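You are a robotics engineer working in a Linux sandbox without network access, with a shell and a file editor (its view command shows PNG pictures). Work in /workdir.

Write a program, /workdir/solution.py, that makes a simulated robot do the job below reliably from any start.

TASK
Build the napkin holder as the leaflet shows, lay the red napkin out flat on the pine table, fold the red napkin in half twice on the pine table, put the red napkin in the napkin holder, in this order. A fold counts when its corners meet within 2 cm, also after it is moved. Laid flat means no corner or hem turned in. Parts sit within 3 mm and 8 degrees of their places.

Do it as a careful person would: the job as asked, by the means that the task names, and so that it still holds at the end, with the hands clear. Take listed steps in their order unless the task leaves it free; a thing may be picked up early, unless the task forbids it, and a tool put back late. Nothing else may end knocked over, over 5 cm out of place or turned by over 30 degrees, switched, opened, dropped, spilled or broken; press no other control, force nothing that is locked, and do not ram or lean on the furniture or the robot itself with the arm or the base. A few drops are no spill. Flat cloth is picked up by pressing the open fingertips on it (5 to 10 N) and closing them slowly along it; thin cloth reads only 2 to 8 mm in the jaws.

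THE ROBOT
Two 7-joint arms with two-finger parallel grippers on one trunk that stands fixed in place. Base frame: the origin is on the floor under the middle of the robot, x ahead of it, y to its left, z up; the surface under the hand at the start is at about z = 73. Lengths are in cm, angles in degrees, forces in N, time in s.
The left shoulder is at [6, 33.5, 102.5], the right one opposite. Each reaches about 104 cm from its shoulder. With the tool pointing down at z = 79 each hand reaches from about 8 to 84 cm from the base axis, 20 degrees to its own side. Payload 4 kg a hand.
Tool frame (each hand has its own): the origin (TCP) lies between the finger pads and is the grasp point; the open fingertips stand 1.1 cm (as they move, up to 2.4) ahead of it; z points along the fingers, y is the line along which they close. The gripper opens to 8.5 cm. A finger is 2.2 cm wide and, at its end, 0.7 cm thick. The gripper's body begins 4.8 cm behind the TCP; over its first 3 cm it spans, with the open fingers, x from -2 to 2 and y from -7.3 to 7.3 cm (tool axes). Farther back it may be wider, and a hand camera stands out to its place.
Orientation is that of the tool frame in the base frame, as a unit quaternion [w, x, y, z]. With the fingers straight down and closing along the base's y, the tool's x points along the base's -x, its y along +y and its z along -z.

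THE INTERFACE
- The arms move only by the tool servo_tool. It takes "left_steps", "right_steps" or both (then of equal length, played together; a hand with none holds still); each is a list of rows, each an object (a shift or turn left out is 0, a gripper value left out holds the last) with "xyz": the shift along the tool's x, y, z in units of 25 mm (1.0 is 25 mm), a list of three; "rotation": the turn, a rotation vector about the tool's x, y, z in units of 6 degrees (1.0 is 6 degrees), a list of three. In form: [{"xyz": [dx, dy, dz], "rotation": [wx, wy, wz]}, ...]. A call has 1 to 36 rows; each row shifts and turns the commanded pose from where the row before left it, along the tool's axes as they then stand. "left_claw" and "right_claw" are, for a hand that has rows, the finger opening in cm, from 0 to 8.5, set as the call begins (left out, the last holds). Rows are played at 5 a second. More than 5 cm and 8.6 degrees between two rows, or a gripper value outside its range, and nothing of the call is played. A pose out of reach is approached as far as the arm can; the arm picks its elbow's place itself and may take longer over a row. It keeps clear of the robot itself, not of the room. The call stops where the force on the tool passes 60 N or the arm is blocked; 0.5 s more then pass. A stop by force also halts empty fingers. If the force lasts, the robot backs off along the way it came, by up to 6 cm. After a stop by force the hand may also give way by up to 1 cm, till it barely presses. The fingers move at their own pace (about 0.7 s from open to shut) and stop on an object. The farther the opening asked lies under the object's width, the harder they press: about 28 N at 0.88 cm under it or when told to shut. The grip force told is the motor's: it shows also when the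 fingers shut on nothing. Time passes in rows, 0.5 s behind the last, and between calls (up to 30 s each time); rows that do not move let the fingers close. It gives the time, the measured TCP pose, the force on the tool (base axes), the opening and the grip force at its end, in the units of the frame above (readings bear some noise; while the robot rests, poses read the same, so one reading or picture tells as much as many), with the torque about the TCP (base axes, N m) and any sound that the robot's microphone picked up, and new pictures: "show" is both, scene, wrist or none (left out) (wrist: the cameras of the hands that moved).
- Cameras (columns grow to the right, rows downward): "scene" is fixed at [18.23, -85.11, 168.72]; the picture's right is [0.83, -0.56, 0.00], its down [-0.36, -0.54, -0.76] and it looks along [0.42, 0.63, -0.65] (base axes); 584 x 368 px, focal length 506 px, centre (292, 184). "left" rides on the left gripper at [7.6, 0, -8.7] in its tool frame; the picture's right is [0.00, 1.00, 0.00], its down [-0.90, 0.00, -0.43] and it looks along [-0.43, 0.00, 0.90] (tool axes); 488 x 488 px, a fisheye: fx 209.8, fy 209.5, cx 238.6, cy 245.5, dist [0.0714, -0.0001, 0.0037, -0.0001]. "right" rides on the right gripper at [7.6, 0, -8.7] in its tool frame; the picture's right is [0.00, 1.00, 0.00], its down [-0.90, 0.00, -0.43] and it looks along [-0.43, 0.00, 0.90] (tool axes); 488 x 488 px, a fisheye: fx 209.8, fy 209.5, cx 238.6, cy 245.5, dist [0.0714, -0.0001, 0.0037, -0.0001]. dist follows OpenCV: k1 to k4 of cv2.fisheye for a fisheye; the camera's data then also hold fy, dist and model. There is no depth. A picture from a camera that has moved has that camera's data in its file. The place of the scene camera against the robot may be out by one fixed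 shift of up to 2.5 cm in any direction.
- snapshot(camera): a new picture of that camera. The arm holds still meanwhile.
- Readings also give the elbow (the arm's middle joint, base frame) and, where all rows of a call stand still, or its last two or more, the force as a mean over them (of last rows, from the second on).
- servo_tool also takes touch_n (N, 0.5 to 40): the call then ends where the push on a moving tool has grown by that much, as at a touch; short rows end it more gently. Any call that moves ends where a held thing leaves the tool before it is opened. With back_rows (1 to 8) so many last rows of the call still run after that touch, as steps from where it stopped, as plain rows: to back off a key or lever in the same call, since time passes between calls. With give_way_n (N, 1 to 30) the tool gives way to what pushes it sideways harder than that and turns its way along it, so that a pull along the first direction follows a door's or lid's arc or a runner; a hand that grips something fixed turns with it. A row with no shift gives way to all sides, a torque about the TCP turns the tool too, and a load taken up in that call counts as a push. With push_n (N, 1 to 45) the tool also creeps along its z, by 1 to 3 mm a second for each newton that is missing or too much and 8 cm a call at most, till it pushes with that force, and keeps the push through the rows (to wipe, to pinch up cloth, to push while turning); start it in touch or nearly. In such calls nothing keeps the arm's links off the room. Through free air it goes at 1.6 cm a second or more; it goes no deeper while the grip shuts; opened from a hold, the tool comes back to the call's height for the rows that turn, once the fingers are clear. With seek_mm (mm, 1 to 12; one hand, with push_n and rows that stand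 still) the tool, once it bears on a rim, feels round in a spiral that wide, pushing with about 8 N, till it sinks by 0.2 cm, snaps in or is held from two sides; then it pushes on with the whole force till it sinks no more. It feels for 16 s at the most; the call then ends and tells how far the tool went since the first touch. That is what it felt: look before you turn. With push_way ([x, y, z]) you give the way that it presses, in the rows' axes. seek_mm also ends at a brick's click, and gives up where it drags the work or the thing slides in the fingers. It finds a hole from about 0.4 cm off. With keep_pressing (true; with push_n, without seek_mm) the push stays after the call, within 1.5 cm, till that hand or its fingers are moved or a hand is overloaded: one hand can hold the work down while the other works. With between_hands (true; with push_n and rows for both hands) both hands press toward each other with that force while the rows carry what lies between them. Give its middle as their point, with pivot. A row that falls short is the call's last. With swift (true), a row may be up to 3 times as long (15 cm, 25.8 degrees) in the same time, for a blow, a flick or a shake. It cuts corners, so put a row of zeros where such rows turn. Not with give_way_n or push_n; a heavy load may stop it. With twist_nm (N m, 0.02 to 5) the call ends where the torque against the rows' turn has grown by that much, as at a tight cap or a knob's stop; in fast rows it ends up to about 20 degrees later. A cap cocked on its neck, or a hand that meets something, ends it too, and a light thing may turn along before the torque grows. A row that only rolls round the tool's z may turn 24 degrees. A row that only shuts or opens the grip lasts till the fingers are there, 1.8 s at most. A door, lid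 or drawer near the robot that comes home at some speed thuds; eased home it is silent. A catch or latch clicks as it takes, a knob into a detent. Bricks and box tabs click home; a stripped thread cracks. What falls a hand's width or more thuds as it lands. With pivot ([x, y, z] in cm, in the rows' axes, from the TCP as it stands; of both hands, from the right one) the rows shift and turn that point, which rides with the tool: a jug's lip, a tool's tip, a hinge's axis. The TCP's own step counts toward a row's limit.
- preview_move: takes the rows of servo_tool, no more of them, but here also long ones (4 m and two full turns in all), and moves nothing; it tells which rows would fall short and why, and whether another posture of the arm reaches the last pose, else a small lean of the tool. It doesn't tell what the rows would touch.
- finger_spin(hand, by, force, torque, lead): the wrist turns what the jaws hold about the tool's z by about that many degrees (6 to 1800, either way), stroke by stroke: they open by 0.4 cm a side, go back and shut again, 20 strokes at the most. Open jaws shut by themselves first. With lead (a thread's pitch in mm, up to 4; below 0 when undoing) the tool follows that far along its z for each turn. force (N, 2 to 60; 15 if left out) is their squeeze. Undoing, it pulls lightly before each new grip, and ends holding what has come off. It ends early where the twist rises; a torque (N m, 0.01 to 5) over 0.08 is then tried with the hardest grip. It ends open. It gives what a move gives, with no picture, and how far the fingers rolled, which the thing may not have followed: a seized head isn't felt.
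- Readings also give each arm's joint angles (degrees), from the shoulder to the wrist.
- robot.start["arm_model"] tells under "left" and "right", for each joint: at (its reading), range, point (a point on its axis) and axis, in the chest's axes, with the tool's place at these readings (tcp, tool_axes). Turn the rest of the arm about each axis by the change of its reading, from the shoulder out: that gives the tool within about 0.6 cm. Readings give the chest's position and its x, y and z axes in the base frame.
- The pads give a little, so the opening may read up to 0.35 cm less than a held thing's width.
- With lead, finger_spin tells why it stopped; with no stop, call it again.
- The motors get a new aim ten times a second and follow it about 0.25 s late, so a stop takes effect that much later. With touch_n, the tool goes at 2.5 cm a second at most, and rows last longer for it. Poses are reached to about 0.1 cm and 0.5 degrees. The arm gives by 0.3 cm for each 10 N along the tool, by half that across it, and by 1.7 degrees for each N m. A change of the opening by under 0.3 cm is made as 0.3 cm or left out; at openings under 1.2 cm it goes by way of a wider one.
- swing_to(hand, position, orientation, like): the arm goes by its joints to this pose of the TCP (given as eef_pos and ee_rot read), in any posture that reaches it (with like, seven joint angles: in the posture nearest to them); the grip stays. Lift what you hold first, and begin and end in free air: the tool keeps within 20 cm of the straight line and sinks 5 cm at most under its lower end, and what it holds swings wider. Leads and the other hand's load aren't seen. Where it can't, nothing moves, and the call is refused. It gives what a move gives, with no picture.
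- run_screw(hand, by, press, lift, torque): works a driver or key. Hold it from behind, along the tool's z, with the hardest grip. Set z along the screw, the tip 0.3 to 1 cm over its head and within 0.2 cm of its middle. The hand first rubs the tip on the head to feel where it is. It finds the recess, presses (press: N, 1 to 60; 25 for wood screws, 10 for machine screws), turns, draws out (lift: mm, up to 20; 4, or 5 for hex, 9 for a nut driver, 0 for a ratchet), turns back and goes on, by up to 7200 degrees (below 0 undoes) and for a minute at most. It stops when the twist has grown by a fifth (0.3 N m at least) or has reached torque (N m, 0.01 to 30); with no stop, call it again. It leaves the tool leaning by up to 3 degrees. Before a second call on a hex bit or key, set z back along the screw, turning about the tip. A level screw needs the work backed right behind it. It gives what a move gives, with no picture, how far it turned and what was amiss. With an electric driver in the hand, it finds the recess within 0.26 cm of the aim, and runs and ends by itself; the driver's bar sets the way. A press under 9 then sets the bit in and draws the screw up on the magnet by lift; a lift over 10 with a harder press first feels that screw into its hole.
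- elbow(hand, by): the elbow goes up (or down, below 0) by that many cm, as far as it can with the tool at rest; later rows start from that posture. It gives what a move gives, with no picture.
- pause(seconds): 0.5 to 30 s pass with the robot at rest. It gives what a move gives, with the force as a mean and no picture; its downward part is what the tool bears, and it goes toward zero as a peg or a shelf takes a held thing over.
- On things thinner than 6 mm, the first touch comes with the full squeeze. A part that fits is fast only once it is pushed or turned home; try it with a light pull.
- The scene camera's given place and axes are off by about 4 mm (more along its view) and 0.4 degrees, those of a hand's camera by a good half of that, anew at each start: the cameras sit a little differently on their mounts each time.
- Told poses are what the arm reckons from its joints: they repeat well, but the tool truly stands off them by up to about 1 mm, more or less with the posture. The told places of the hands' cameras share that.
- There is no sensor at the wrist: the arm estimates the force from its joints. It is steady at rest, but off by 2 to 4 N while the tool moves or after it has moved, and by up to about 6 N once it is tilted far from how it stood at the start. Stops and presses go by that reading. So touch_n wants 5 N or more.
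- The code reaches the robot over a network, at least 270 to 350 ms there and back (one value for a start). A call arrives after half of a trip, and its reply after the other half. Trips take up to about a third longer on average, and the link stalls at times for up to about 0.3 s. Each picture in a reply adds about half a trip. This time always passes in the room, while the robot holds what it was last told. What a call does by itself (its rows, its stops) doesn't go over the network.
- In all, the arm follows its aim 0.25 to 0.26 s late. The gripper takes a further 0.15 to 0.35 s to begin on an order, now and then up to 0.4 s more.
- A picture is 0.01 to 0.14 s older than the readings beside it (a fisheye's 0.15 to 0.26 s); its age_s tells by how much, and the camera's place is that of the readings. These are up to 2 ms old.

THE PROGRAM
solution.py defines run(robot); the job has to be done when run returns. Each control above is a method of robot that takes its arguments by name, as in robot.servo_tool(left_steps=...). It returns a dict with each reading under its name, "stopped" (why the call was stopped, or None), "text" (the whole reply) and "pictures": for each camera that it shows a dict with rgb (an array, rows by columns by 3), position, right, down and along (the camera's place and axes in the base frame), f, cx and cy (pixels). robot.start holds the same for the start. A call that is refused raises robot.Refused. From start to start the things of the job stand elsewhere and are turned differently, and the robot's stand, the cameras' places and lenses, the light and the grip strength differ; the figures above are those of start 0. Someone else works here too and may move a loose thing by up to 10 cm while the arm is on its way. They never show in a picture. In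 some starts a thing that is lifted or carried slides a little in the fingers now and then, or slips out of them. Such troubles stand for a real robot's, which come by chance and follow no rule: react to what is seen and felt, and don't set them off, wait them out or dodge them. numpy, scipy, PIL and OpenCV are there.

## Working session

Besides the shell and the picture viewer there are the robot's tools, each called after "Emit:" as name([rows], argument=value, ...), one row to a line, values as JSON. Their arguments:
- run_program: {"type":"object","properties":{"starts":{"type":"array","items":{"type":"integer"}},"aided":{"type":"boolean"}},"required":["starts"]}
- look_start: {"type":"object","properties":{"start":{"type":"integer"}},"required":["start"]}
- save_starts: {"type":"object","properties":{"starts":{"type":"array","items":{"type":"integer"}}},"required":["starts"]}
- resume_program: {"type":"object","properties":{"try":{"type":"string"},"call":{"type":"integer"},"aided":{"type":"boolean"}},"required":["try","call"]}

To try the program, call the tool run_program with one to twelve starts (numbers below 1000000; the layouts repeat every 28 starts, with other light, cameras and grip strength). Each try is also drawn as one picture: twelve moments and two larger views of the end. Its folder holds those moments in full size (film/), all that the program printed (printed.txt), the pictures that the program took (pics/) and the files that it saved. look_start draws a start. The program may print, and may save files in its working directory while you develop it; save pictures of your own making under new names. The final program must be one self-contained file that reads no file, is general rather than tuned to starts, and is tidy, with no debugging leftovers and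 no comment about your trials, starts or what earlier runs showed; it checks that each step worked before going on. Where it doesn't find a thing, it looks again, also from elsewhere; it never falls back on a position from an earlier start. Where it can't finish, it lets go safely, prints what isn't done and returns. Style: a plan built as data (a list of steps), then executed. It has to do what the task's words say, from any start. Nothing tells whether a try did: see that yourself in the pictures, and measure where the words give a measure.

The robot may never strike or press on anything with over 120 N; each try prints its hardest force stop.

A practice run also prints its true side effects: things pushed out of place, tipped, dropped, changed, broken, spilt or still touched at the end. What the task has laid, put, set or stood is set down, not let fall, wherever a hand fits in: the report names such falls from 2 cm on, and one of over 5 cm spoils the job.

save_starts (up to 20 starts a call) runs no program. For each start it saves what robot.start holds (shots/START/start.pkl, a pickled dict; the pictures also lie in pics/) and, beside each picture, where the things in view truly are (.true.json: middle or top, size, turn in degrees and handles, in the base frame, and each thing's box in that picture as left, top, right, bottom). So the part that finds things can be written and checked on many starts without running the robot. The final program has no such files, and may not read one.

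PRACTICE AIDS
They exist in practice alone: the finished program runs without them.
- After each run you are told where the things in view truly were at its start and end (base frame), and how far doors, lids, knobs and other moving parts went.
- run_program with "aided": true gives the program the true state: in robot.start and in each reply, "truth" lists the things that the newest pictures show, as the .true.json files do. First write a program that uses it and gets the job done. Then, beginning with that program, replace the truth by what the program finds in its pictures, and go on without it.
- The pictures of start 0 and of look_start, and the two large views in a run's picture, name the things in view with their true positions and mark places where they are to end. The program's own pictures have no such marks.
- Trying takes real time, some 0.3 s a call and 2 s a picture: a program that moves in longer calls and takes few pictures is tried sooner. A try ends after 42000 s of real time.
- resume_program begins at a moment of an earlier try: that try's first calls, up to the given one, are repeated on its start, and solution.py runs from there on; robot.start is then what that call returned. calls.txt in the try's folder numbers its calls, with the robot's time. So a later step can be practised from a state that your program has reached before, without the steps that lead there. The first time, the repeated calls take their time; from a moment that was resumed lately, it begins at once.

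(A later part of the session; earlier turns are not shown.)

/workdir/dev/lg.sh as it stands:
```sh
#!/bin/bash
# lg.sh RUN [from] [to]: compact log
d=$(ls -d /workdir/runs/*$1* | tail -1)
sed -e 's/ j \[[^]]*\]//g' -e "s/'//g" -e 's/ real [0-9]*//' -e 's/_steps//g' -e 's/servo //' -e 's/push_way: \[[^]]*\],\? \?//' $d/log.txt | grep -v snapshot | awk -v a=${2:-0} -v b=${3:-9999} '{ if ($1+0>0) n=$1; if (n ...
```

```bash
cd /workdir; ls; wc -l src/*.py dev/*; cat solution.py; for s in 0 5 22; do echo == $s; dev/lg.sh 020_start$s | grep '>>' | cut -c1-170; done
```

```text
__pycache__
dev
montage.py
pics
runs
shots
solution.py
src
start0
tab.py
v
    145 src/a_base.py
    130 src/b_rig.py
    118 src/c_view.py
    106 src/d_holder.py
    217 src/e_parts.py
     90 src/f_grips.py
    366 src/g_build.py
      0 dev/__pycache__
     19 dev/cl.py
     38 dev/dv.py
      8 dev/inhand.py
      4 dev/lg.sh
      3 dev/mounts.pkl
     26 dev/off.py
     10 dev/scn.sh
     13 dev/show.py
      2 dev/t_col.py
     11 dev/t_held.py
     13 dev/t_holder.py
     16 dev/t_parts.py
     12 dev/tops.sh
     40 dev/xl.py
   1387 total
exec(open('/workdir/dev/off.py').read())
def run(robot):
    global SPY
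    SPY=spy=Spy(robot); rig=Rig(spy); b=Builder(rig)
    rig.follow({'left':[PARK['left']],'right':[([55,-18,97],attitude(15,15,15))]})
    b.find_holder()
    try:
        for s in [*SLOTS,*HOLES]: b.fill(s)
    except Trouble as e: print(e)
    rig.look_down('right',b.holder.point(-8,0,105))
    if spy.truth:
        h=named(spy.truth,'napkin holder')[0]; H=Holder(np.array(h['centre'][:2]),h['yaw']+90)
        print('SEATED',sum(abs(t['foot_top_z'][0]-75)<0.15 and t['tilt']<3 for t in named(spy.truth,'fence')+named(spy.truth,'tree')))
== 0
   >> survey [0.0, -0.0, -0.0] y0 t0/0 m0.89 [0.0, 0.1, -0.0] y0 t0/0 m0.88 [-0.1, 0.1, 0.0] y0 t0/0 m0.85 [0.1, 0.0, 0.0] y0 t0/0 m0.80 [0.1, 0.1, 0.0] y-0 t0/0 m0.75 [0
   >> back lean 40 3.1 0 0 0 -3
   >> close [0.1, 0.0, 0.0] y1 t0/0 m0.77
   >> level rise -0.02
   >> holder [-0.08  0.06 -0.07] 0.81
   >> inserted [-0.03 -0.11 -0.03] None
   >> stands back [0.24 0.09 0.  ] 0.61 3 0.62
   >> left lean 20 3.1 0 0 0 0
   >> close [0.1, 0.0, 0.0] y0 t0/0 m0.73
   >> level rise -0.04
   >> holder [-0.04  0.02 -0.07] 0.84
   >> inserted [0.01 0.01 0.  ] None
   >> stands left [0.03 0.23 0.  ] 0.54 7 0.55
   >> right lean 0 3.1 0 0 0 0
   >> close [0.2, -0.0, 0.0] y-0 t0/0 m0.76
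   >> level rise -0.02
   >> holder [-0.08  0.03 -0.02] 0.94
   >> inserted [ 0.09 -0.08  0.01] None
   >> stands right [0.05 0.22 0.  ] 0.41 8 0.42
   >> back left lean 30 5.6 345 0 45 0
   >> close [-0.0, 0.0, 0.0] y0 t0/0 m0.89
   >> level rise -0.07
   >> holder [-0.03  0.   -0.  ] 1.03
   >> inserted [ 0.03 -0.03 -0.02] None
   >> stands back left [-0.02 -0.01  0.  ] 0.8 1 0.83
   >> back right lean 10 5.6 30 0 15 0
   >> close [0.0, 0.1, 0.0] y0 t0/0 m0.87
   >> level rise -0.02
   >> holder [ 0.14 -0.05  0.07] 0.94
   >> inserted [ 0.02 -0.03 -0.01] None
   >> stands back right [ 0.   -0.04  0.  ] 0.8 1 0.81
   >> front left lean 0 5.6 270 0 45 0
   >> close [-0.1, 0.1, 0.0] y0 t0/0 m0.88
   >> level rise -0.04
   >> holder [-0.01  0.   -0.15] 1.02
   >> inserted [ 0.06  0.03 -0.02] None
   >> stands front left [ 0.09 -0.01  0.  ] 0.86 1 0.88
   >> front right lean 10 5.6 30 0 30 0
   >> close [0.2, -0.0, 0.0] y0 t0/0 m0.81
   >> level rise -0.03
   >> holder [0. 0. 0.] 0.0
   >> level rise -0.01
   >> holder [0. 0. 0.] 0.0
   >> level rise -0.01
   >> holder [0. 0. 0.] 0.0
   >> level rise -0.01
   >> holder [0. 0. 0.] 0.0
   >> survey [0.1, 0.2, -0.0] y0 t0/0 m0.81
   >> front right lean 0 5.6 45 0 30 0
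   >> close [0.0, 0.1, -0.0] y0 t0/0 m0.83
   >> level rise -0.03
   >> holder [0. 0. 0.] 0.0
   >> level rise 0.0
   >> holder [0. 0. 0.] 0.0
   >> level rise 0.0
   >> holder [0. 0. 0.] 0.0
   >> level rise -0.01
   >> holder [0. 0. 0.] 0.0
   >> survey [0.1, 0.1, -0.0] y0 t0/0 m0.80
   >> front right lean 0 5.6 30 0 30 0
   >> close [-0.0, 0.0, -0.0] y0 t0/0 m0.84
   >> level rise 0.01
   >> holder [0. 0. 0.] 0.0
   >> level rise -0.01
   >> holder [0. 0. 0.] 0.0
   >> level rise 0.0
   >> holder [0. 0. 0.] 0.0
   >> level rise -0.02
   >> holder [0. 0. 0.] 0.0
   >> survey [0.1, 0.1, 0.0] y0 t0/0 m0.80
   >> front right lean 0 5.6 30 0 30 0
   >> close [0.0, 0.1, 0.0] y0 t0/0 m0.82
   >> level rise -0.01
   >> holder [0. 0. 0.] 0.0
   >> level rise 0.01
   >> holder [0. 0. 0.] 0.0
   >> level rise -0.03
   >> holder [0. 0. 0.] 0.0
   >> level rise -0.03
   >> holder [0. 0. 0.] 0.0
   >> survey [0.1, 0.1, 0.0] y0 t0/0 m0.79
   >> front right lean 0 5.6 30 0 30 0
   >> close [0.1, 0.1, 0.0] y0 t0/0 m0.83
   >> level rise 0.04
   >> holder [0. 0. 0.] 0.0
   >> level rise -0.03
   >> holder [0. 0. 0.] 0.0
   >> level rise 0.01
   >> holder [0. 0. 0.] 0.0
   >> level rise -0.03
   >> holder [0. 0. 0.] 0.0
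   >> survey [0.1, 0.1, 0.0] y0 t0/0 m0.80
   >> front right lean 0 5.6 45 0 30 0
   >> close [0.0, 0.0, 0.0] y0 t0/0 m0.83
   >> level rise 0.0
   >> holder [0. 0. 0.] 0.0
   >> level rise 0.02
   >> holder [0. 0. 0.] 0.0
   >> survey [0.1, 0.1, 0.0] y0 t0/0 m0.73
   >> front right lean 0 5.6 30 0 45 0
   >> close [0.0, 0.1, 0.0] y0 t0/0 m0.86
   >> level rise -0.02
   >> holder [0. 0. 0.] 0.0
   >> level rise -0.08
   >> holder [0. 0. 0.] 0.0
   >> level rise 0.02
   >> holder [0. 0. 0.] 0.0
   >> level rise 0.0
   >> holder [0. 0. 0.] 0.0
   >> survey [0.1, 0.1, 0.0] y0 t0/0 m0.78
   >> front right lean 0 5.6 30 0 30 0
   >> close [-0.0, 0.1, 0.0] y0 t0/0 m0.83
   >> level rise -0.01
   >> holder [0. 0. 0.] 0.0
   >> level rise -0.06
   >> holder [0. 0. 0.] 0.0
   >> level rise -0.04
   >> holder [0. 0. 0.] 0.0
   >> level rise -0.03
   >> holder [0. 0. 0.] 0.0
   >> survey [0.1, 0.1, -0.0] y0 t0/0 m0.82
   >> front right lean 0 5.6 30 0 30 0
   >> close [0.0, 0.0, -0.0] y0 t0/0 m0.83
   >> level rise 0.01
   >> holder [0. 0. 0.] 0.0
   >> level rise -0.01
   >> holder [0. 0. 0.] 0.0
   >> level rise 0.02
   >> holder [0. 0. 0.] 0.0
   >> level rise -0.01
   >> holder [0. 0. 0.] 0.0
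   >> survey [0.1, 0.1, 0.0] y0 t0/0 m0.79
   >> front right lean 0 5.6 30 0 30 0
   >> close [0.1, -0.0, 0.0] y0 t0/0 m0.83
   >> level rise -0.01
   >> holder [0. 0. 0.] 0.0
   >> level rise -0.06
   >> holder [0. 0. 0.] 0.0
   >> level rise -0.01
   >> holder [0. 0. 0.] 0.0
   >> level rise -0.01
   >> holder [0. 0. 0.] 0.0
   >> survey [0.1, 0.1, 0.0] y0 t0/0 m0.80
   >> front right lean 0 5.6 30 0 30 0
   >> close [0.0, 0.1, 0.0] y0 t0/0 m0.83
   >> survey
   >> survey [-0.0, 0.1, -0.0] y0 t104/104 m0.67
   >> stand tree False -0.15529686583503338
   >> close [0.0, -0.0, -0.0] y0 t104/104 m0.81
== 5
   >> survey [0.1, 0.1, 0.0] y0 t0/0 m0.86 [0.1, -0.1, 0.0] y0 t0/0 m0.85 [0.1, -0.1, 0.0] y0 t0/0 m0.79 [0.2, -0.2, -0.0] y0 t104/104 m0.68 [0.2, 0.1, 0.0] y1 t0/0 m0.83
   >> back lean 10 3.1 180 0 0 0
   >> close [0.0, -0.0, 0.3] y0 t12/12 m0.85
   >> level rise 0.23
   >> holder [0.2  0.01 0.09] 0.8
   >> inserted [-0.01 -0.04  0.03] None
   >> stands back [0.03 0.01 0.  ] 0.78 3 0.8
   >> left lean 0 3.1 0 0 0 0
   >> close [0.2, -0.0, 0.0] y0 t0/0 m0.89
   >> level rise 0.0
   >> holder [-0.15  0.07 -0.05] 0.88
   >> inserted [ 0.02 -0.01  0.  ] None
   >> stands left [-0.12  0.11  0.  ] 0.77 3 0.8
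   >> close [0.1, -0.2, 0.0] y1 t97/97 m0.86
   >> right lean 0 3.1 180 0 0 0
   >> close [0.1, 0.1, -0.0] y1 t0/0 m0.74
   >> level rise 0.0
   >> holder [-0.11 -0.05 -0.05] 0.97
   >> inserted [ 0.01 -0.   -0.03] None
   >> stands right [-0.11  0.15  0.  ] 0.74 5 0.77
   >> back left lean 20 5.6 15 0 30 0
   >> close [0.1, -0.1, 0.0] y0 t0/0 m0.86
   >> level rise 0.03
   >> holder [ 0.25 -0.05  0.02] 1.02
   >> inserted [-0.01  0.04 -0.01] None
   >> stands back left [-0.06 -0.02  0.  ] 0.86 1 0.87
   >> back right lean 0 5.6 30 0 15 0
   >> close [0.2, -0.1, -0.0] y0 t0/0 m0.91
   >> level rise 0.01
   >> holder [-0.29 -0.12  0.19] 0.96
   >> inserted [ 0.07 -0.02 -0.01] None
   >> stands back right [0. 0. 0.] 0.87 1 0.91
   >> front left lean 0 5.6 0 0 45 0
   >> close [0.0, -0.2, 0.0] y0 t0/0 m0.88
   >> level rise -0.04
   >> holder [0. 0. 0.] 0.0
   >> level rise 0.0
   >> holder [0. 0. 0.] 0.0
   >> level rise 0.0
   >> holder [0. 0. 0.] 0.0
   >> level rise -0.01
   >> holder [ 0.09  0.06 -0.22] 1.05
   >> inserted [-0.06  0.06  0.  ] None
   >> stands front left [ 0.04 -0.06  0.  ] 0.88 1 0.89
   >> stand tree False -1.4878845043672846
   >> close [0.1, -0.1, -0.0] y0 t104/104 m0.76
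   >> stand tree True 0.9369385429575638
   >> close [0.3, -0.0, -0.0] y0 t104/104 m0.85
   >> front right lean 0 5.6 270 0 15 0
   >> close [0.2, -0.0, 0.0] y0 t0/0 m0.85
   >> level rise -0.01
   >> holder [0. 0. 0.] 0.0
== 22
   >> survey [0.1, -0.0, 0.0] y0 t0/0 m0.88 [0.1, -0.1, 0.0] y0 t0/0 m0.84 [0.1, -0.0, 0.0] y0 t0/0 m0.82 [-0.0, -0.1, 0.0] y0 t0/0 m0.81 [0.1, -0.1, 0.0] y-0 t0/0 m0.82 
   >> back lean 30 3.1 0 0 0 -8
   >> close [-0.0, -0.0, 0.0] y1 t0/0 m0.80
   >> level rise -0.08
   >> holder [ 0.26 -0.03  0.14] 0.92
   >> inserted [-0.01  0.05  0.15] None
   >> stands back [-0.04  0.18  0.  ] 0.67 10 0.8
   >> survey [0.0, -0.0, 0.0] y0 t0/0 m0.89 [0.1, -0.1, 0.0] y0 t0/0 m0.84 [0.1, -0.0, 0.0] y0 t0/0 m0.82 [0.0, -0.1, 0.0] y0 t0/0 m0.81 [0.1, -0.1, 0.0] y-0 t0/0 m0.82 [
   >> back lean 30 3.1 0 0 0 -8
   >> close [0.0, -0.0, 0.2] y0 t11/8 m0.77
   >> level rise 0.24
   >> holder [ 0.2  -0.04  0.33] 0.96
   >> inserted [-0.01  0.01  0.14] None
   >> stands back [0.14 0.04 0.  ] 0.78 4 0.82
   >> left lean 10 3.1 180 0 0 0
   >> close [0.1, 0.1, 0.0] y0 t0/0 m0.88
   >> level rise -0.04
   >> holder [-0.05  0.01  0.03] 1.01
   >> inserted [-0.03 -0.03  0.02] None
   >> stands left [-0.04  0.14  0.  ] 0.75 3 0.78
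   >> close [-0.1, -0.2, 0.0] y1 t97/97 m0.86
   >> right lean 0 3.1 180 0 0 0
   >> close [-0.0, 0.0, -0.0] y0 t0/0 m0.81
   >> level rise -0.01
   >> holder [-0.11 -0.05  0.  ] 1.02
   >> inserted [ 0.06 -0.04 -0.01] None
   >> stands right [-0.03  0.09  0.  ] 0.77 4 0.8
   >> back left lean 30 5.6 345 0 30 0
   >> close [-0.0, -0.0, 0.0] y0 t0/0 m0.87
   >> level rise -0.01
   >> holder [ 0.22 -0.06  0.16] 0.99
   >> inserted [-0.06  0.03  0.01] None
   >> stands back left [-0.03 -0.01  0.  ] 0.86 0 0.88
   >> back right lean 20 5.6 345 0 0 0
   >> close [0.0, -0.1, 0.0] y0 t0/0 m0.89
   >> level rise -0.01
   >> holder [-0.2  -0.01  0.05] 1.0
   >> inserted [-0.07  0.01 -0.01] None
   >> stands back right [-0.02  0.01  0.  ] 0.87 0 0.89
   >> front left lean 0 5.6 345 0 30 0
   >> close [0.1, -0.1, 0.0] y0 t0/0 m0.90
   >> level rise -0.04
   >> holder [0. 0. 0.] 0.0
   >> level rise 0.01
   >> holder [0. 0. 0.] 0.0
   >> level rise 0.01
   >> holder [0. 0. 0.] 0.0
   >> level rise -0.02
   >> holder [ 0.11 -0.06 -0.16] 1.06
   >> inserted [0.04 0.25 0.73] None
   >> survey [-0.0, -0.1, -0.0] y0 t0/0 m0.84 [0.0, -0.1, 0.0] y0 t0/0 m0.83
   >> front left lean 0 5.6 15 0 30 0
   >> close [0.1, -0.2, -0.0] y0 t0/0 m0.87
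   >> level rise -0.01
   >> holder [0. 0. 0.] 0.0
   >> level rise 0.01
   >> holder [0. 0. 0.] 0.0
   >> level rise -0.03
   >> holder [ 0.11 -0.02 -0.14] 1.04
   >> inserted [-0.12  0.11  0.76] None
   >> level rise 0.02
   >> holder [0. 0. 0.] 0.0
   >> survey [-0.0, -0.1, 0.0] y0 t0/0 m0.85 [0.1, -0.1, 0.0] y0 t0/0 m0.79
   >> front left lean 0 5.6 15 0 30 0
   >> close [0.2, -0.1, -0.0] y0 t0/0 m0.87
   >> level rise -0.01
   >> holder [ 0.25  0.01 -0.14] 1.04
   >> inserted [ 0.06 -0.06  0.01] None
   >> stands front left [0.07 0.02 0.  ] 0.88 2 0.89
   >> front right lean 20 5.6 0 0 15 0
   >> close [0.0, -0.1, 0.0] y0 t0/0 m0.89
   >> level rise -0.02
   >> holder [-0.08 -0.01  0.08] 1.04
   >> inserted [ 0.01  0.06 -0.01] None
   >> stands front right [-0.01  0.01  0.  ] 0.87 1 0.88wc: dev/__pycache__: Is a directory
```

```bash
cd /workdir; cat src/a_base.py src/b_rig.py
```

```text
"""Builds the napkin holder, lays the red napkin flat, folds it twice and puts it in the holder.

Lengths are in cm and angles in degrees; places are in the robot's base frame.
"""
import itertools
from dataclasses import dataclass, field
from functools import cached_property

import cv2
import numpy as np
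from scipy import ndimage, optimize
from scipy.spatial.transform import Rotation

TABLE_Z = 73.0
HANDS = ("left", "right")
OTHER = {"left": "right", "right": "left"}
SHOULDER = {"left": np.array([6.0, 33.5, 102.5]), "right": np.array([6.0, -33.5, 102.5])}
UPPER_ARM, FOREARM, WRIST_TO_TCP = 42.1, 31.4, 31.0
WRIST_REACH = 72.3
WIDE = 8.5
UP = np.array([0.0, 0.0, 1.0])
DOWN = np.diag([-1.0, 1.0, -1.0])


class Trouble(Exception):
    """A step can't be finished."""


# ---------------------------------------------------------------- geometry

def unit(v):
    v = np.asarray(v, float)
    return v / max(np.linalg.norm(v), 1e-9)


def norm(v):
    return float(np.linalg.norm(v))


def heading(v):
    return float(np.degrees(np.arctan2(v[1], v[0])))


def toward(angle):
    """The level unit vector with that heading."""
    return np.array([np.cos(np.radians(angle)), np.sin(np.radians(angle)), 0.0])


def wrap(angle, period=360.0):
    return (angle + period / 2) % period - period / 2


def at(xy, z):
    return np.array([xy[0], xy[1], z], float)


def turn(axis, angle):
    return Rotation.from_rotvec(unit(axis) * np.radians(angle)).as_matrix()


def rotation(vector):
    """The rotation matrix of a rotation vector in degrees."""
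    return Rotation.from_rotvec(np.radians(vector)).as_matrix()


def rotation_vector(R):
    return np.degrees(Rotation.from_matrix(R).as_rotvec())


def attitude(yaw, lean=0.0, lean_heading=0.0):
    """Tool axes: fingers down, camera toward `yaw`, then the fingers swung out toward `lean_heading`."""
    return turn(toward(lean_heading - 90), lean) @ turn(UP, yaw + 180) @ DOWN


def split_attitude(R):
    """The yaw and the lean (a level rotation vector) that `attitude` would build R from."""
    axis = np.cross(-UP, R[:, 2])
    lean = unit(axis) * np.degrees(np.arctan2(norm(axis), -R[2, 2]))
    return heading((rotation(-lean) @ R)[:, 0]), lean


def wrist_of(p, R):
    return np.asarray(p) - WRIST_TO_TCP * R[:, 2]


def stretch(hand, p, R):
    """How far the wrist is from the shoulder at this tool pose."""
    return norm(wrist_of(p, R) - SHOULDER[hand])


def bearing(hand, p):
    return heading(np.asarray(p)[:2] - SHOULDER[hand][:2])


def wrist_bend(hand, p, R):
    """The angle between the forearm and the fingers, with the elbow up."""
    reach = stretch(hand, p, R)
    out = (wrist_of(p, R) - SHOULDER[hand]) / reach
    along = min((reach ** 2 + FOREARM ** 2 - UPPER_ARM ** 2) / (2 * reach), FOREARM)
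    forearm = along * out - np.sqrt(max(FOREARM ** 2 - along ** 2, 0)) * unit(UP - out[2] * out)
    return float(np.degrees(np.arccos(np.clip(unit(forearm) @ R[:, 2], -1, 1))))


def reachable(hand, p, R, reach=WRIST_REACH):
    roll = wrap(split_attitude(R)[0] - bearing(hand, wrist_of(p, R)))
    return 30 < stretch(hand, p, R) <= reach and abs(roll) < 150 and wrist_bend(hand, p, R) < 112


def drawn_in(hand, p, R):
    """The point itself or, if the arm is too short for it, the nearest one at its height toward the shoulder."""
    p = np.array(p, float)
    while stretch(hand, p, R) > WRIST_REACH + 0.5 and norm((wrist_of(p, R) - SHOULDER[hand])[:2]) > 1:
        p -= 0.2 * toward(bearing(hand, wrist_of(p, R)))
    return p


def lean_to_reach(hand, p, yaw, lean_heading, least=0.0, reach=WRIST_REACH - 2):
    """The attitude with the least lean toward that heading with which the hand reaches p, or None."""
    for lean in np.arange(least, 66.0, 1.0):
        R = attitude(yaw, lean, lean_heading)
        if stretch(hand, p, R) <= reach:
            return R
    return None


def fingertip(opening):
    """How far ahead of the TCP the fingertips stand."""
    return float(np.sqrt(5.69 ** 2 - (opening / 2 - 0.54) ** 2) - 3.21)


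def gripper_boxes(opening):
    """Fingertip, pad, link, knuckles, body and camera as boxes (low and high corner) on the tool's +y side."""
    inner, tip = opening / 2, fingertip(opening)
    return np.array([[(-1.1, inner, tip - 3.9), (1.1, inner + 0.8, tip)],
                     [(-1.1, inner, tip - 3.9), (1.1, inner + 1.3, tip - 2.0)],
                     [(-1.4, inner, tip - 7.0), (1.4, inner + 2.7, tip - 3.9)],
                     [(-2.0, -7.3, -7.8), (2.0, 7.3, -4.5)],
                     [(-4.5, -4.5, -32.0), (4.5, 4.5, -7.8)],
                     [(3.0, -3.0, -14.0), (10.0, 3.0, -7.0)]])


def gripper_gaps(points, boxes):
    """The distance of points (in the tool's axes) from the gripper; negative inside it."""
    points = np.stack([points[..., 0], np.abs(points[..., 1]), points[..., 2]], -1)[..., None, :]
    return np.maximum(boxes[:, 0] - points, points - boxes[:, 1]).max(-1).min(-1)


# ---------------------------------------------------------------- the arms

class Rig:
    """Absolute moves and pictures on top of the robot's relative rows."""

    def __init__(self, robot):
        self.robot = robot
        self.reading = robot.start
        self.mounts = {hand: np.zeros(6) for hand in HANDS}
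        self.cameras = {}
        for hand in HANDS:
            (p, R), (origin, axes) = self.pose(hand), told_pose(robot.start["pictures"][hand])
            self.cameras[hand] = (origin - p) @ R, R.T @ axes

    def call(self, control, **arguments):
        reply = getattr(self.robot, control)(**arguments)
        if "left_eef_pos" in reply:
            self.reading = reply
        return reply

    def pose(self, hand):
        w, x, y, z = self.reading[hand + "_ee_rot"]
        return np.array(self.reading[hand + "_eef_pos"], float), Rotation.from_quat([x, y, z, w]).as_matrix()

    def place(self, hand):
        return self.pose(hand)[0]

    def opening(self, hand):
        return self.reading[hand + "_width"]

    def force(self, hand):
        return np.array(self.reading[hand + "_contact_force"], float)

    def joints(self, hand):
        return np.array(self.reading[hand + "_joint angles"], float)

    def _wound_yaw(self, hand):
        """The present yaw, with the whole turns that keep the last joint's stop out of any yaw change."""
        p, R = self.pose(hand)
        roll = self.joints(hand)[6] * (-1 if hand == "left" else 1)
        guess = bearing(hand, wrist_of(p, R)) + roll
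        return guess + wrap(split_attitude(R)[0] - guess)

    def paths(self, ways, step, swivel):
        """Row-by-row poses through each hand's waypoints; the hands pass their waypoints together."""
        keys = {}
        for hand, way in ways.items():
            p, R = self.pose(hand)
            keys[hand] = [np.r_[p, self._wound_yaw(hand), split_attitude(R)[1]]]
            for p, goal in way:
                R = R if goal is None else goal
                yaw, lean = split_attitude(R)
                last, middle = keys[hand][-1][3], bearing(hand, wrist_of(p, R))
                near = abs(wrap(yaw - last)) < 40
                keys[hand].append(np.r_[p, last + wrap(yaw - last) if near else middle + wrap(yaw - middle), lean])
        poses = {hand: [self.pose(hand)] for hand in ways}
        for k in range(len(next(iter(ways.values())))):
            legs = {hand: keys[hand][k + 1] - keys[hand][k] for hand in ways}
            count = int(max(max(norm(d[:3]) / step, (abs(d[3]) + norm(d[4:])) / swivel) for d in legs.values())) + 1
            for hand, i in itertools.product(ways, range(1, count + 1)):
                key = keys[hand][k] + legs[hand] * i / count
                poses[hand].append((key[:3], rotation(key[4:]) @ attitude(key[3])))
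        return poses

    @staticmethod
    def rows(poses):
        return [{"xyz": (R0.T @ (p1 - p0) / 2.5).tolist(), "rotation": (rotation_vector(R0.T @ R1) / 6).tolist()}
                for (p0, R0), (p1, R1) in zip(poses, poses[1:])]

    def follow(self, ways, step=4.0, swivel=8.0, claws=None, **options):
        """Moves the hands through their waypoints (place, attitude or None); tells why it stopped, if it did."""
        poses = self.paths(ways, step, swivel)
        rows = {hand: self.rows(poses[hand]) for hand in ways}
        claws = {hand + "_claw": float(width) for hand, width in (claws or {}).items()}
        for first in range(0, len(next(iter(rows.values()))), 36):
            steps = {hand + "_steps": part[first:first + 36] for hand, part in rows.items()}
            stopped = self.call("servo_tool", **steps, **claws, **options)["stopped"]
            if stopped:
                return stopped
        if not any(self.off(hand, poses[hand][-1]) for hand in ways) or "push_n" in options:
            return None
        return "fell short"

    def off(self, hand, pose):
        p, R = self.pose(hand)
        return norm(p - pose[0]) > 1.0 or norm(rotation_vector(R.T @ pose[1])) > 4

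    def can_follow(self, hand, way):
        rows = self.rows(self.paths({hand: way}, 25, 40)[hand])
        return "would fall short" not in self.call("preview_move", **{hand + "_steps": rows})["text"]

    def move(self, hand, p, R=None, claw=None, **options):
        return self.follow({hand: [(np.asarray(p, float), R)]}, claws=None if claw is None else {hand: claw}, **options)

    def shift(self, hand, by, **options):
        return self.move(hand, self.place(hand) + by, **options)

    def stay(self, hands, count=1, claw=None, **options):
        """Rows that stand still, for the fingers to move or the tool to press."""
        for hand in hands:
            options[hand + "_steps"] = [{"xyz": [0, 0, 0]}] * count
            if claw is not None:
                options[hand + "_claw"] = float(claw)
        return self.call("servo_tool", **options)["stopped"]

    def over(self, hand, p, R, height):
        """Waypoints that go up, across with the TCP at `height` at least, and down to a pose."""
        here, now = self.pose(hand)
        way = [(drawn_in(hand, at(here, height), now), now)] if here[2] < height - 1 else []
        way += [(drawn_in(hand, at(p, height), R), R)] if p[2] < height - 1 else []
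        return way + [(drawn_in(hand, p, R), R)]

    def travel(self, hand, p, R, height=88.0, claw=None):
        return self.follow({hand: self.over(hand, p, R, height)}, claws=None if claw is None else {hand: claw})

    def view(self, hand):
        """A picture from the hand's camera, taken at rest."""
        picture = self.call("snapshot", camera=hand)["pictures"][hand]
        origin, axes = told_pose(picture)
        R = axes @ self.cameras[hand][1].T
        return View(picture, (origin - R @ self.cameras[hand][0], R), self.opening(hand), self.mounts[hand])

    def look_down(self, hand, camera, yaw=None, lean=15.0, claw=None):
        """Takes a picture with the camera at this place, or as near to it as the arm goes."""
        out = bearing(hand, camera)
        R = attitude(out if yaw is None else yaw, lean, out)
        self.travel(hand, camera - R @ self.cameras[hand][0], R, claw=claw)
        return self.view(hand)
```

```bash
cd /workdir; cat src/c_view.py src/d_holder.py src/f_grips.py
```

```text
# ---------------------------------------------------------------- pictures

def disc(radius):
    return cv2.getStructuringElement(cv2.MORPH_ELLIPSE, (2 * radius + 1,) * 2)


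def told_pose(picture):
    left, _, right = np.linalg.svd(np.column_stack([picture[key] for key in ("right", "down", "along")]))
    return np.asarray(picture["position"], float), left @ right


class View:
    """A hand camera's picture. `mount` corrects the camera's told place (cm) and axes (degrees)."""

    def __init__(self, picture, tool, opening, mount):
        self.picture, self.tool, self.opening = picture, tool, opening
        self.rgb = np.asarray(picture["rgb"], np.float32)
        self.focal = np.array([picture["f"], picture["fy"]])
        self.centre = np.array([picture["cx"], picture["cy"]])
        self.distortion = np.asarray(picture["dist"], float)
        self.set_mount(mount)

    @cached_property
    def shade(self):
        return np.log(self.rgb.mean(-1) + 20)

    @cached_property
    def clear(self):
        """1 where the picture shows the room, 0 where it shows the gripper or the lens's dark rim."""
        p, R = self.tool
        pixels = np.stack(np.indices(self.rgb.shape[:2])[::-1], -1)[::2, ::2]
        origin, rays = (self.origin - p) @ R, self.rays(pixels) @ R
        clear = np.linalg.norm(pixels - self.centre, axis=-1) < 1.15 * self.focal[0]
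        for x in (1.4, 0.0, -1.1):
            crossings = origin + rays * ((x - origin[0]) / np.minimum(rays[..., :1], -1e-3))
            clear &= gripper_gaps(crossings, gripper_boxes(self.opening)) > 0.3
        return cv2.resize(clear.astype(np.float32), self.rgb.shape[1::-1])

    @cached_property
    def logs(self):
        return np.log(cv2.GaussianBlur(self.rgb, (0, 0), 0.7) + 8).transpose(2, 0, 1)

    @cached_property
    def green(self):
        """How green each pixel is, leaving out patches too large to be trees."""
        red, green, blue = self.logs
        tint = green - 0.75 * red - 0.25 * blue - 0.1 * np.maximum(green - 4.4, -0.7)
        green = np.clip((tint - 0.04) / 0.14, 0, 1) * (self.clear > 0.5)
        count, labels, boxes, middles = cv2.connectedComponentsWithStats(np.uint8(green > 0.3))
        scale = np.linalg.norm(self.on_level(middles, TABLE_Z + 3) - self.origin, axis=1) / self.focal[0]
        cloth = (boxes[:, cv2.CC_STAT_AREA] * scale ** 2 > 45) & (np.arange(count) > 0)
        return green * (1 - cv2.dilate(np.uint8(cloth[labels]), disc(4)))

    @cached_property
    def white(self):
        """How far each pixel stands out, in blue against red, from the wood and the board round it."""
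        red, _, blue = self.logs
        tint = blue - 0.85 * red
        usable = (cv2.dilate(self.green, disc(1)) < 0.6) & (self.clear > 0.5)
        smooth = cv2.GaussianBlur(tint, (0, 0), 1.5)
        crest = cv2.dilate(np.where(usable, smooth, np.float32(-9)), disc(7))
        ground = np.where(usable, cv2.erode(crest, disc(7)), np.float32(9))
        ground = cv2.dilate(cv2.erode(ground, disc(30)), disc(30))
        return np.clip((tint - ground - 0.03) / np.maximum(crest - ground - 0.05, 0.14), 0, 1) * usable

    def set_mount(self, mount):
        self.mount = mount
        origin, axes = told_pose(self.picture)
        self.origin, self.axes = origin + axes @ mount[:3], axes @ rotation(mount[3:])

    def project(self, points):
        local = (np.asarray(points, float) - self.origin) @ self.axes
        radius = np.maximum(np.hypot(local[..., 0], local[..., 1]), 1e-9)
        angle = np.arctan2(radius, local[..., 2])
        bent = angle * np.polyval(np.r_[self.distortion[::-1], 1.0], angle * angle)
        return local[..., :2] * (bent / radius)[..., None] * self.focal + self.centre

    def rays(self, pixels):
        flat = (np.asarray(pixels, float) - self.centre) / self.focal
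        bent = np.maximum(np.hypot(flat[..., 0], flat[..., 1]), 1e-9)
        angle = bent
        for _ in range(8):
            angle = bent / np.polyval(np.r_[self.distortion[::-1], 1.0], angle * angle)
        local = np.concatenate([flat * (np.sin(angle) / bent)[..., None], np.cos(angle)[..., None]], -1)
        return local @ self.axes.T

    def on_level(self, pixels, z):
        rays = self.rays(pixels)
        return self.origin + rays * ((z - self.origin[2]) / np.minimum(rays[..., 2], -1e-3))[..., None]

    def sample(self, image, points):
        """The image's values where these points are seen."""
        pixels = self.project(points).astype(np.float32)
        flat = pixels.reshape(-1, 2)
        padded = np.resize(flat, (-(-len(flat) // 1024), 1024, 2))
        values = cv2.remap(image, padded, None, cv2.INTER_LINEAR)
        return values.reshape(-1, *image.shape[2:])[:len(flat)].reshape(pixels.shape[:-1] + image.shape[2:])


class Grid:
    """Square cells on a level plane; rows run along x, columns along y."""

    def __init__(self, middle, half_size, cell):
        self.cell = cell
        self.corner = np.asarray(middle, float)[:2] - half_size
        self.shape = (int(2 * half_size / cell) + 1,) * 2

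    def points(self, z):
        xy = self.xy(np.stack(np.indices(self.shape), -1))
        return np.concatenate([xy, np.full(self.shape + (1,), z)], -1)

    def xy(self, cells):
        return self.corner + np.asarray(cells, float) * self.cell

    def cells(self, xy):
        return (np.asarray(xy, float)[..., :2] - self.corner) / self.cell


# ---------------------------------------------------------------- finding the holder's base

HOLDER_TOP = 75.8
HOLDER_HALF = 13.2
SOCKET_OFFSET = 11.2
SOCKET_DEPTH = 0.8
SLOT_HALF = (5.05, 0.73)
HOLE_RADIUS = 1.27
SLOTS = {"back": (1, 0), "left": (0, 1), "right": (0, -1)}
HOLES = {"back left": (1, 1), "back right": (1, -1), "front left": (-1, 1), "front right": (-1, -1)}


@dataclass
class Holder:
    """The base's top: x runs from its open side to the back, y to the left."""
    middle: np.ndarray
    yaw: float

    def point(self, x, y, z=HOLDER_TOP):
        return at(self.middle, z) + x * toward(self.yaw) + y * toward(self.yaw + 90)

    def local(self, p):
        return ((np.asarray(p)[..., :2] - self.middle) @ turn(UP, self.yaw)[:2, :2])

    def socket(self, name):
        return self.point(*SOCKET_OFFSET * np.array({**SLOTS, **HOLES}[name]))


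def holder_edges():
    """Points on the edges of the base's top, and their normals toward the top's bright wood."""
    edges = []

    def rectangle(middle, half, side):
        for axis, sign in itertools.product((0, 1), (-1, 1)):
            normal, along = sign * np.eye(2)[axis], np.eye(2)[1 - axis]
            span = half[1 - axis] - 0.3
            for s in np.linspace(-span, span, max(4, int(span / 0.3))):
                edges.append(np.r_[middle + normal * half[axis] + along * s, side * normal])

    rectangle(np.zeros(2), (HOLDER_HALF, HOLDER_HALF), -1)
    for x, y in SLOTS.values():
        rectangle(SOCKET_OFFSET * np.array([x, y]), SLOT_HALF[::-1] if x else SLOT_HALF, 1)
    for place, angle in itertools.product(HOLES.values(), range(0, 360, 20)):
        normal = toward(angle)[:2]
        edges.append(np.r_[SOCKET_OFFSET * np.array(place) + HOLE_RADIUS * normal, normal])
    return np.pad(np.reshape(edges, (-1, 2, 2)), ((0, 0), (0, 0), (0, 1))).transpose(1, 0, 2)


EDGE_POINTS, EDGE_NORMALS = holder_edges()


def placed_edges(holder):
    R = turn(UP, holder.yaw)
    return EDGE_POINTS @ R.T + holder.point(0, 0), EDGE_NORMALS @ R.T


def search_holder(view, around, reach):
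    """The place within `reach` of a point at which the base's edges match the picture best."""
    grid, kernel = Grid(around, reach + 20, 0.3), Grid((0, 0), 19.5, 0.3)
    points = grid.points(HOLDER_TOP)
    slopes = np.array(np.gradient(cv2.GaussianBlur(view.sample(view.shade, points), (0, 0), 1.0)))
    slopes *= view.sample(view.clear, points) / (np.hypot(*slopes) + 0.04)
    best = (-np.inf, None)
    for yaw in np.arange(-40, 41, 1.5):
        edge, normals = placed_edges(Holder(np.zeros(2), yaw))
        weights = np.zeros((2,) + kernel.shape, np.float32)
        weights[(slice(None), *np.rint(kernel.cells(edge)).astype(int).T)] = normals[:, :2].T
        score = sum(cv2.matchTemplate(slope, weight, cv2.TM_CCORR) for slope, weight in zip(slopes, weights))
        cell = np.unravel_index(score.argmax(), score.shape)
        if score[cell] > best[0]:
            best = (score[cell], Holder(grid.xy(cell) - kernel.corner, yaw))
    return best[1]


def seen_edges(view, holder, reach):
    """Which edge points show within `reach` of where they are expected, and at which pixels."""
    points, normals = placed_edges(holder)
    offsets = np.arange(-reach, reach + 0.01, 0.03)
    lines = points[:, None] + offsets[:, None] * normals[:, None]
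    rise = ndimage.gaussian_filter1d(view.sample(view.shade, lines), 2, order=1, mode="nearest") / 0.03
    peak = rise.argmax(1)
    clear = view.sample(view.clear, lines).min(1) > 0.9
    found = np.flatnonzero(clear & (rise.max(1) > 0.3) & (peak > 1) & (peak < len(offsets) - 2))
    return found, view.project(lines[found, peak[found]]), clear.sum()


def fit_holder(views, holder, calibrate=False):
    """The base's refined place and the share of its edges that fit; can also correct the camera's mount."""
    def misses(x):
        points, normals = placed_edges(Holder(x[:2], x[2]))
        if calibrate:
            for view in views:
                view.set_mount(x[3:])
        return np.concatenate([np.sum((view.on_level(pixels, HOLDER_TOP) - points[found]) * normals[found], 1)
                               for view, (found, pixels, _) in zip(views, seen)] + [(x - prior) * firmness])

    x = prior = np.r_[holder.middle, holder.yaw, views[0].mount if calibrate else []]
    firmness = np.array([0.1, 0.1, 0.05] + [0.15] * 6)[:len(x)]
    for reach in (0.9, 0.5, 0.3):
        seen = [seen_edges(view, Holder(x[:2], x[2]), reach) for view in views]
        if sum(len(found) for found, _, _ in seen) < 40:
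            return holder, 0.0
        x = optimize.least_squares(misses, x, loss="cauchy", f_scale=reach / 6).x
    return Holder(x[:2], x[2]), np.sum(np.abs(misses(x)) < 0.1) / sum(count for _, _, count in seen)


# ---------------------------------------------------------------- grips on the parts

@dataclass
class Grip:
    """How a part is held: the TCP and the tool's axes in the part's own axes, and the width it has there."""
    point: np.ndarray
    axes: np.ndarray
    width: float

    @classmethod
    def of(cls, part, p, R, width):
        return cls((p - part.foot) @ part.axes, part.axes.T @ R, width)

    def tool(self, part):
        return part.points(self.point), part.axes @ self.axes

    def part(self, shape, p, R):
        axes = R @ self.axes.T
        return Part(shape, p - axes @ self.point, axes)

    def holds(self, opening):
        return self.width - 0.45 < opening < self.width + 0.3


@dataclass
class Pick:
    """A part, and how the hand is to come to it."""
    part: Part
    grip: Grip
    opening: float
    spin: float = 0.0
    tilt: float = 0.0
    cost: float = 0.0

    def tool(self, part):
        return self.grip.tool(tilted(part.spun(self.spin), self.tilt))


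def tilted(part, angle):
    """The part tipped about the x axis through its foot."""
    return Part(part.shape, part.foot, part.axes @ turn((1, 0, 0), angle))


def like(part, other):
    """The same part, its own axes turned as nearly like the other's as its symmetry allows."""
    turns = (0, 180) if part.shape is FENCE else range(360)
    return max((part.spun(angle) for angle in turns), key=lambda spun: spun.axes[:, 0] @ other.axes[:, 0])


def pads_on(contact, frame, lean, drop, width):
    """The tool pose whose pads, closing along the frame's y, cover a point and end `drop` below it."""
    R, (cos, sin, _) = frame @ attitude(0, lean, 0), np.abs(toward(lean))
    side = min(1.1, 1.15 * drop / (cos + sin)) if drop > 1 else 1.1
    overlap = (drop - side * sin) / cos
    return contact + np.sign(lean) * (1.1 - side) * R[:, 0] - (fingertip(width) - overlap) * R[:, 2], R


def upright_grip(shape, lean, along=0.5):
    """From above: across a fence's pickets, or on a tree's lowest tier."""
    contact, drop, width = ((along, 0, 2.9), 1.55, 0.7) if shape is FENCE else ((0, 0, 2.25), 1.15, 3.2)
    return Grip(*pads_on(np.array(contact), np.eye(3), lean, drop, width), width)


def lying_tree_grip(part, lean, facing=0):
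    """On the lowest tier, the camera toward the tip unless `facing` turns it round."""
    frame = turn(UP, heading(part.axes[:, 2]) + facing)
    return Grip.of(part, *pads_on(part.points((0, 0, 2.25)), frame, lean, 1.25, 3.2), 3.2)


def lying_fence_grip(part, end, facing, lean):
    """Near one end, between the foot and the pickets' tips."""
    up, along = part.axes[:, 1] * np.sign(part.axes[2, 1]), part.axes[:, 0] * facing
    frame = np.column_stack([along, np.cross(up, along), up])
    return Grip.of(part, *pads_on(part.points((3.6 * end, 0, 2.1)), frame, lean, 0.2, 4.2), 4.2)


def edge_first(goal, grip, side, last_tilt):
    """Tool poses that dip a part's edge into its socket, slide it to the wall and set it upright there."""
    long = goal.shape is FENCE
    corner = np.array([5.0, side * 0.7, 0]) if long else np.array([0, side * 1.2, 0])
    stages = ((-0.35, -0.35, -0.8, 15, 2.5), (-0.35, -0.3, 0.22, 15, 2.5), (0.12, -0.3, 0.28, 15, 2.5),
              (0.12, -0.25, 0.28, 15, 0), (0.05, 0.1, 0.3, 15, 0), (0, 0.15, 0.55, 6, 0), (0, 0.1, SOCKET_DEPTH, 0, 0))
    way = []
    for x, y, depth, tilt, pitch in stages:
        axes = goal.axes @ turn((1, 0, 0), -side * max(tilt, last_tilt)) @ turn((0, 1, 0), pitch * long)
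        spot = goal.points(corner + (x * long, side * y, SOCKET_DEPTH - depth))
        way.append(grip.tool(Part(goal.shape, spot - axes @ corner, axes)))
    return way
```

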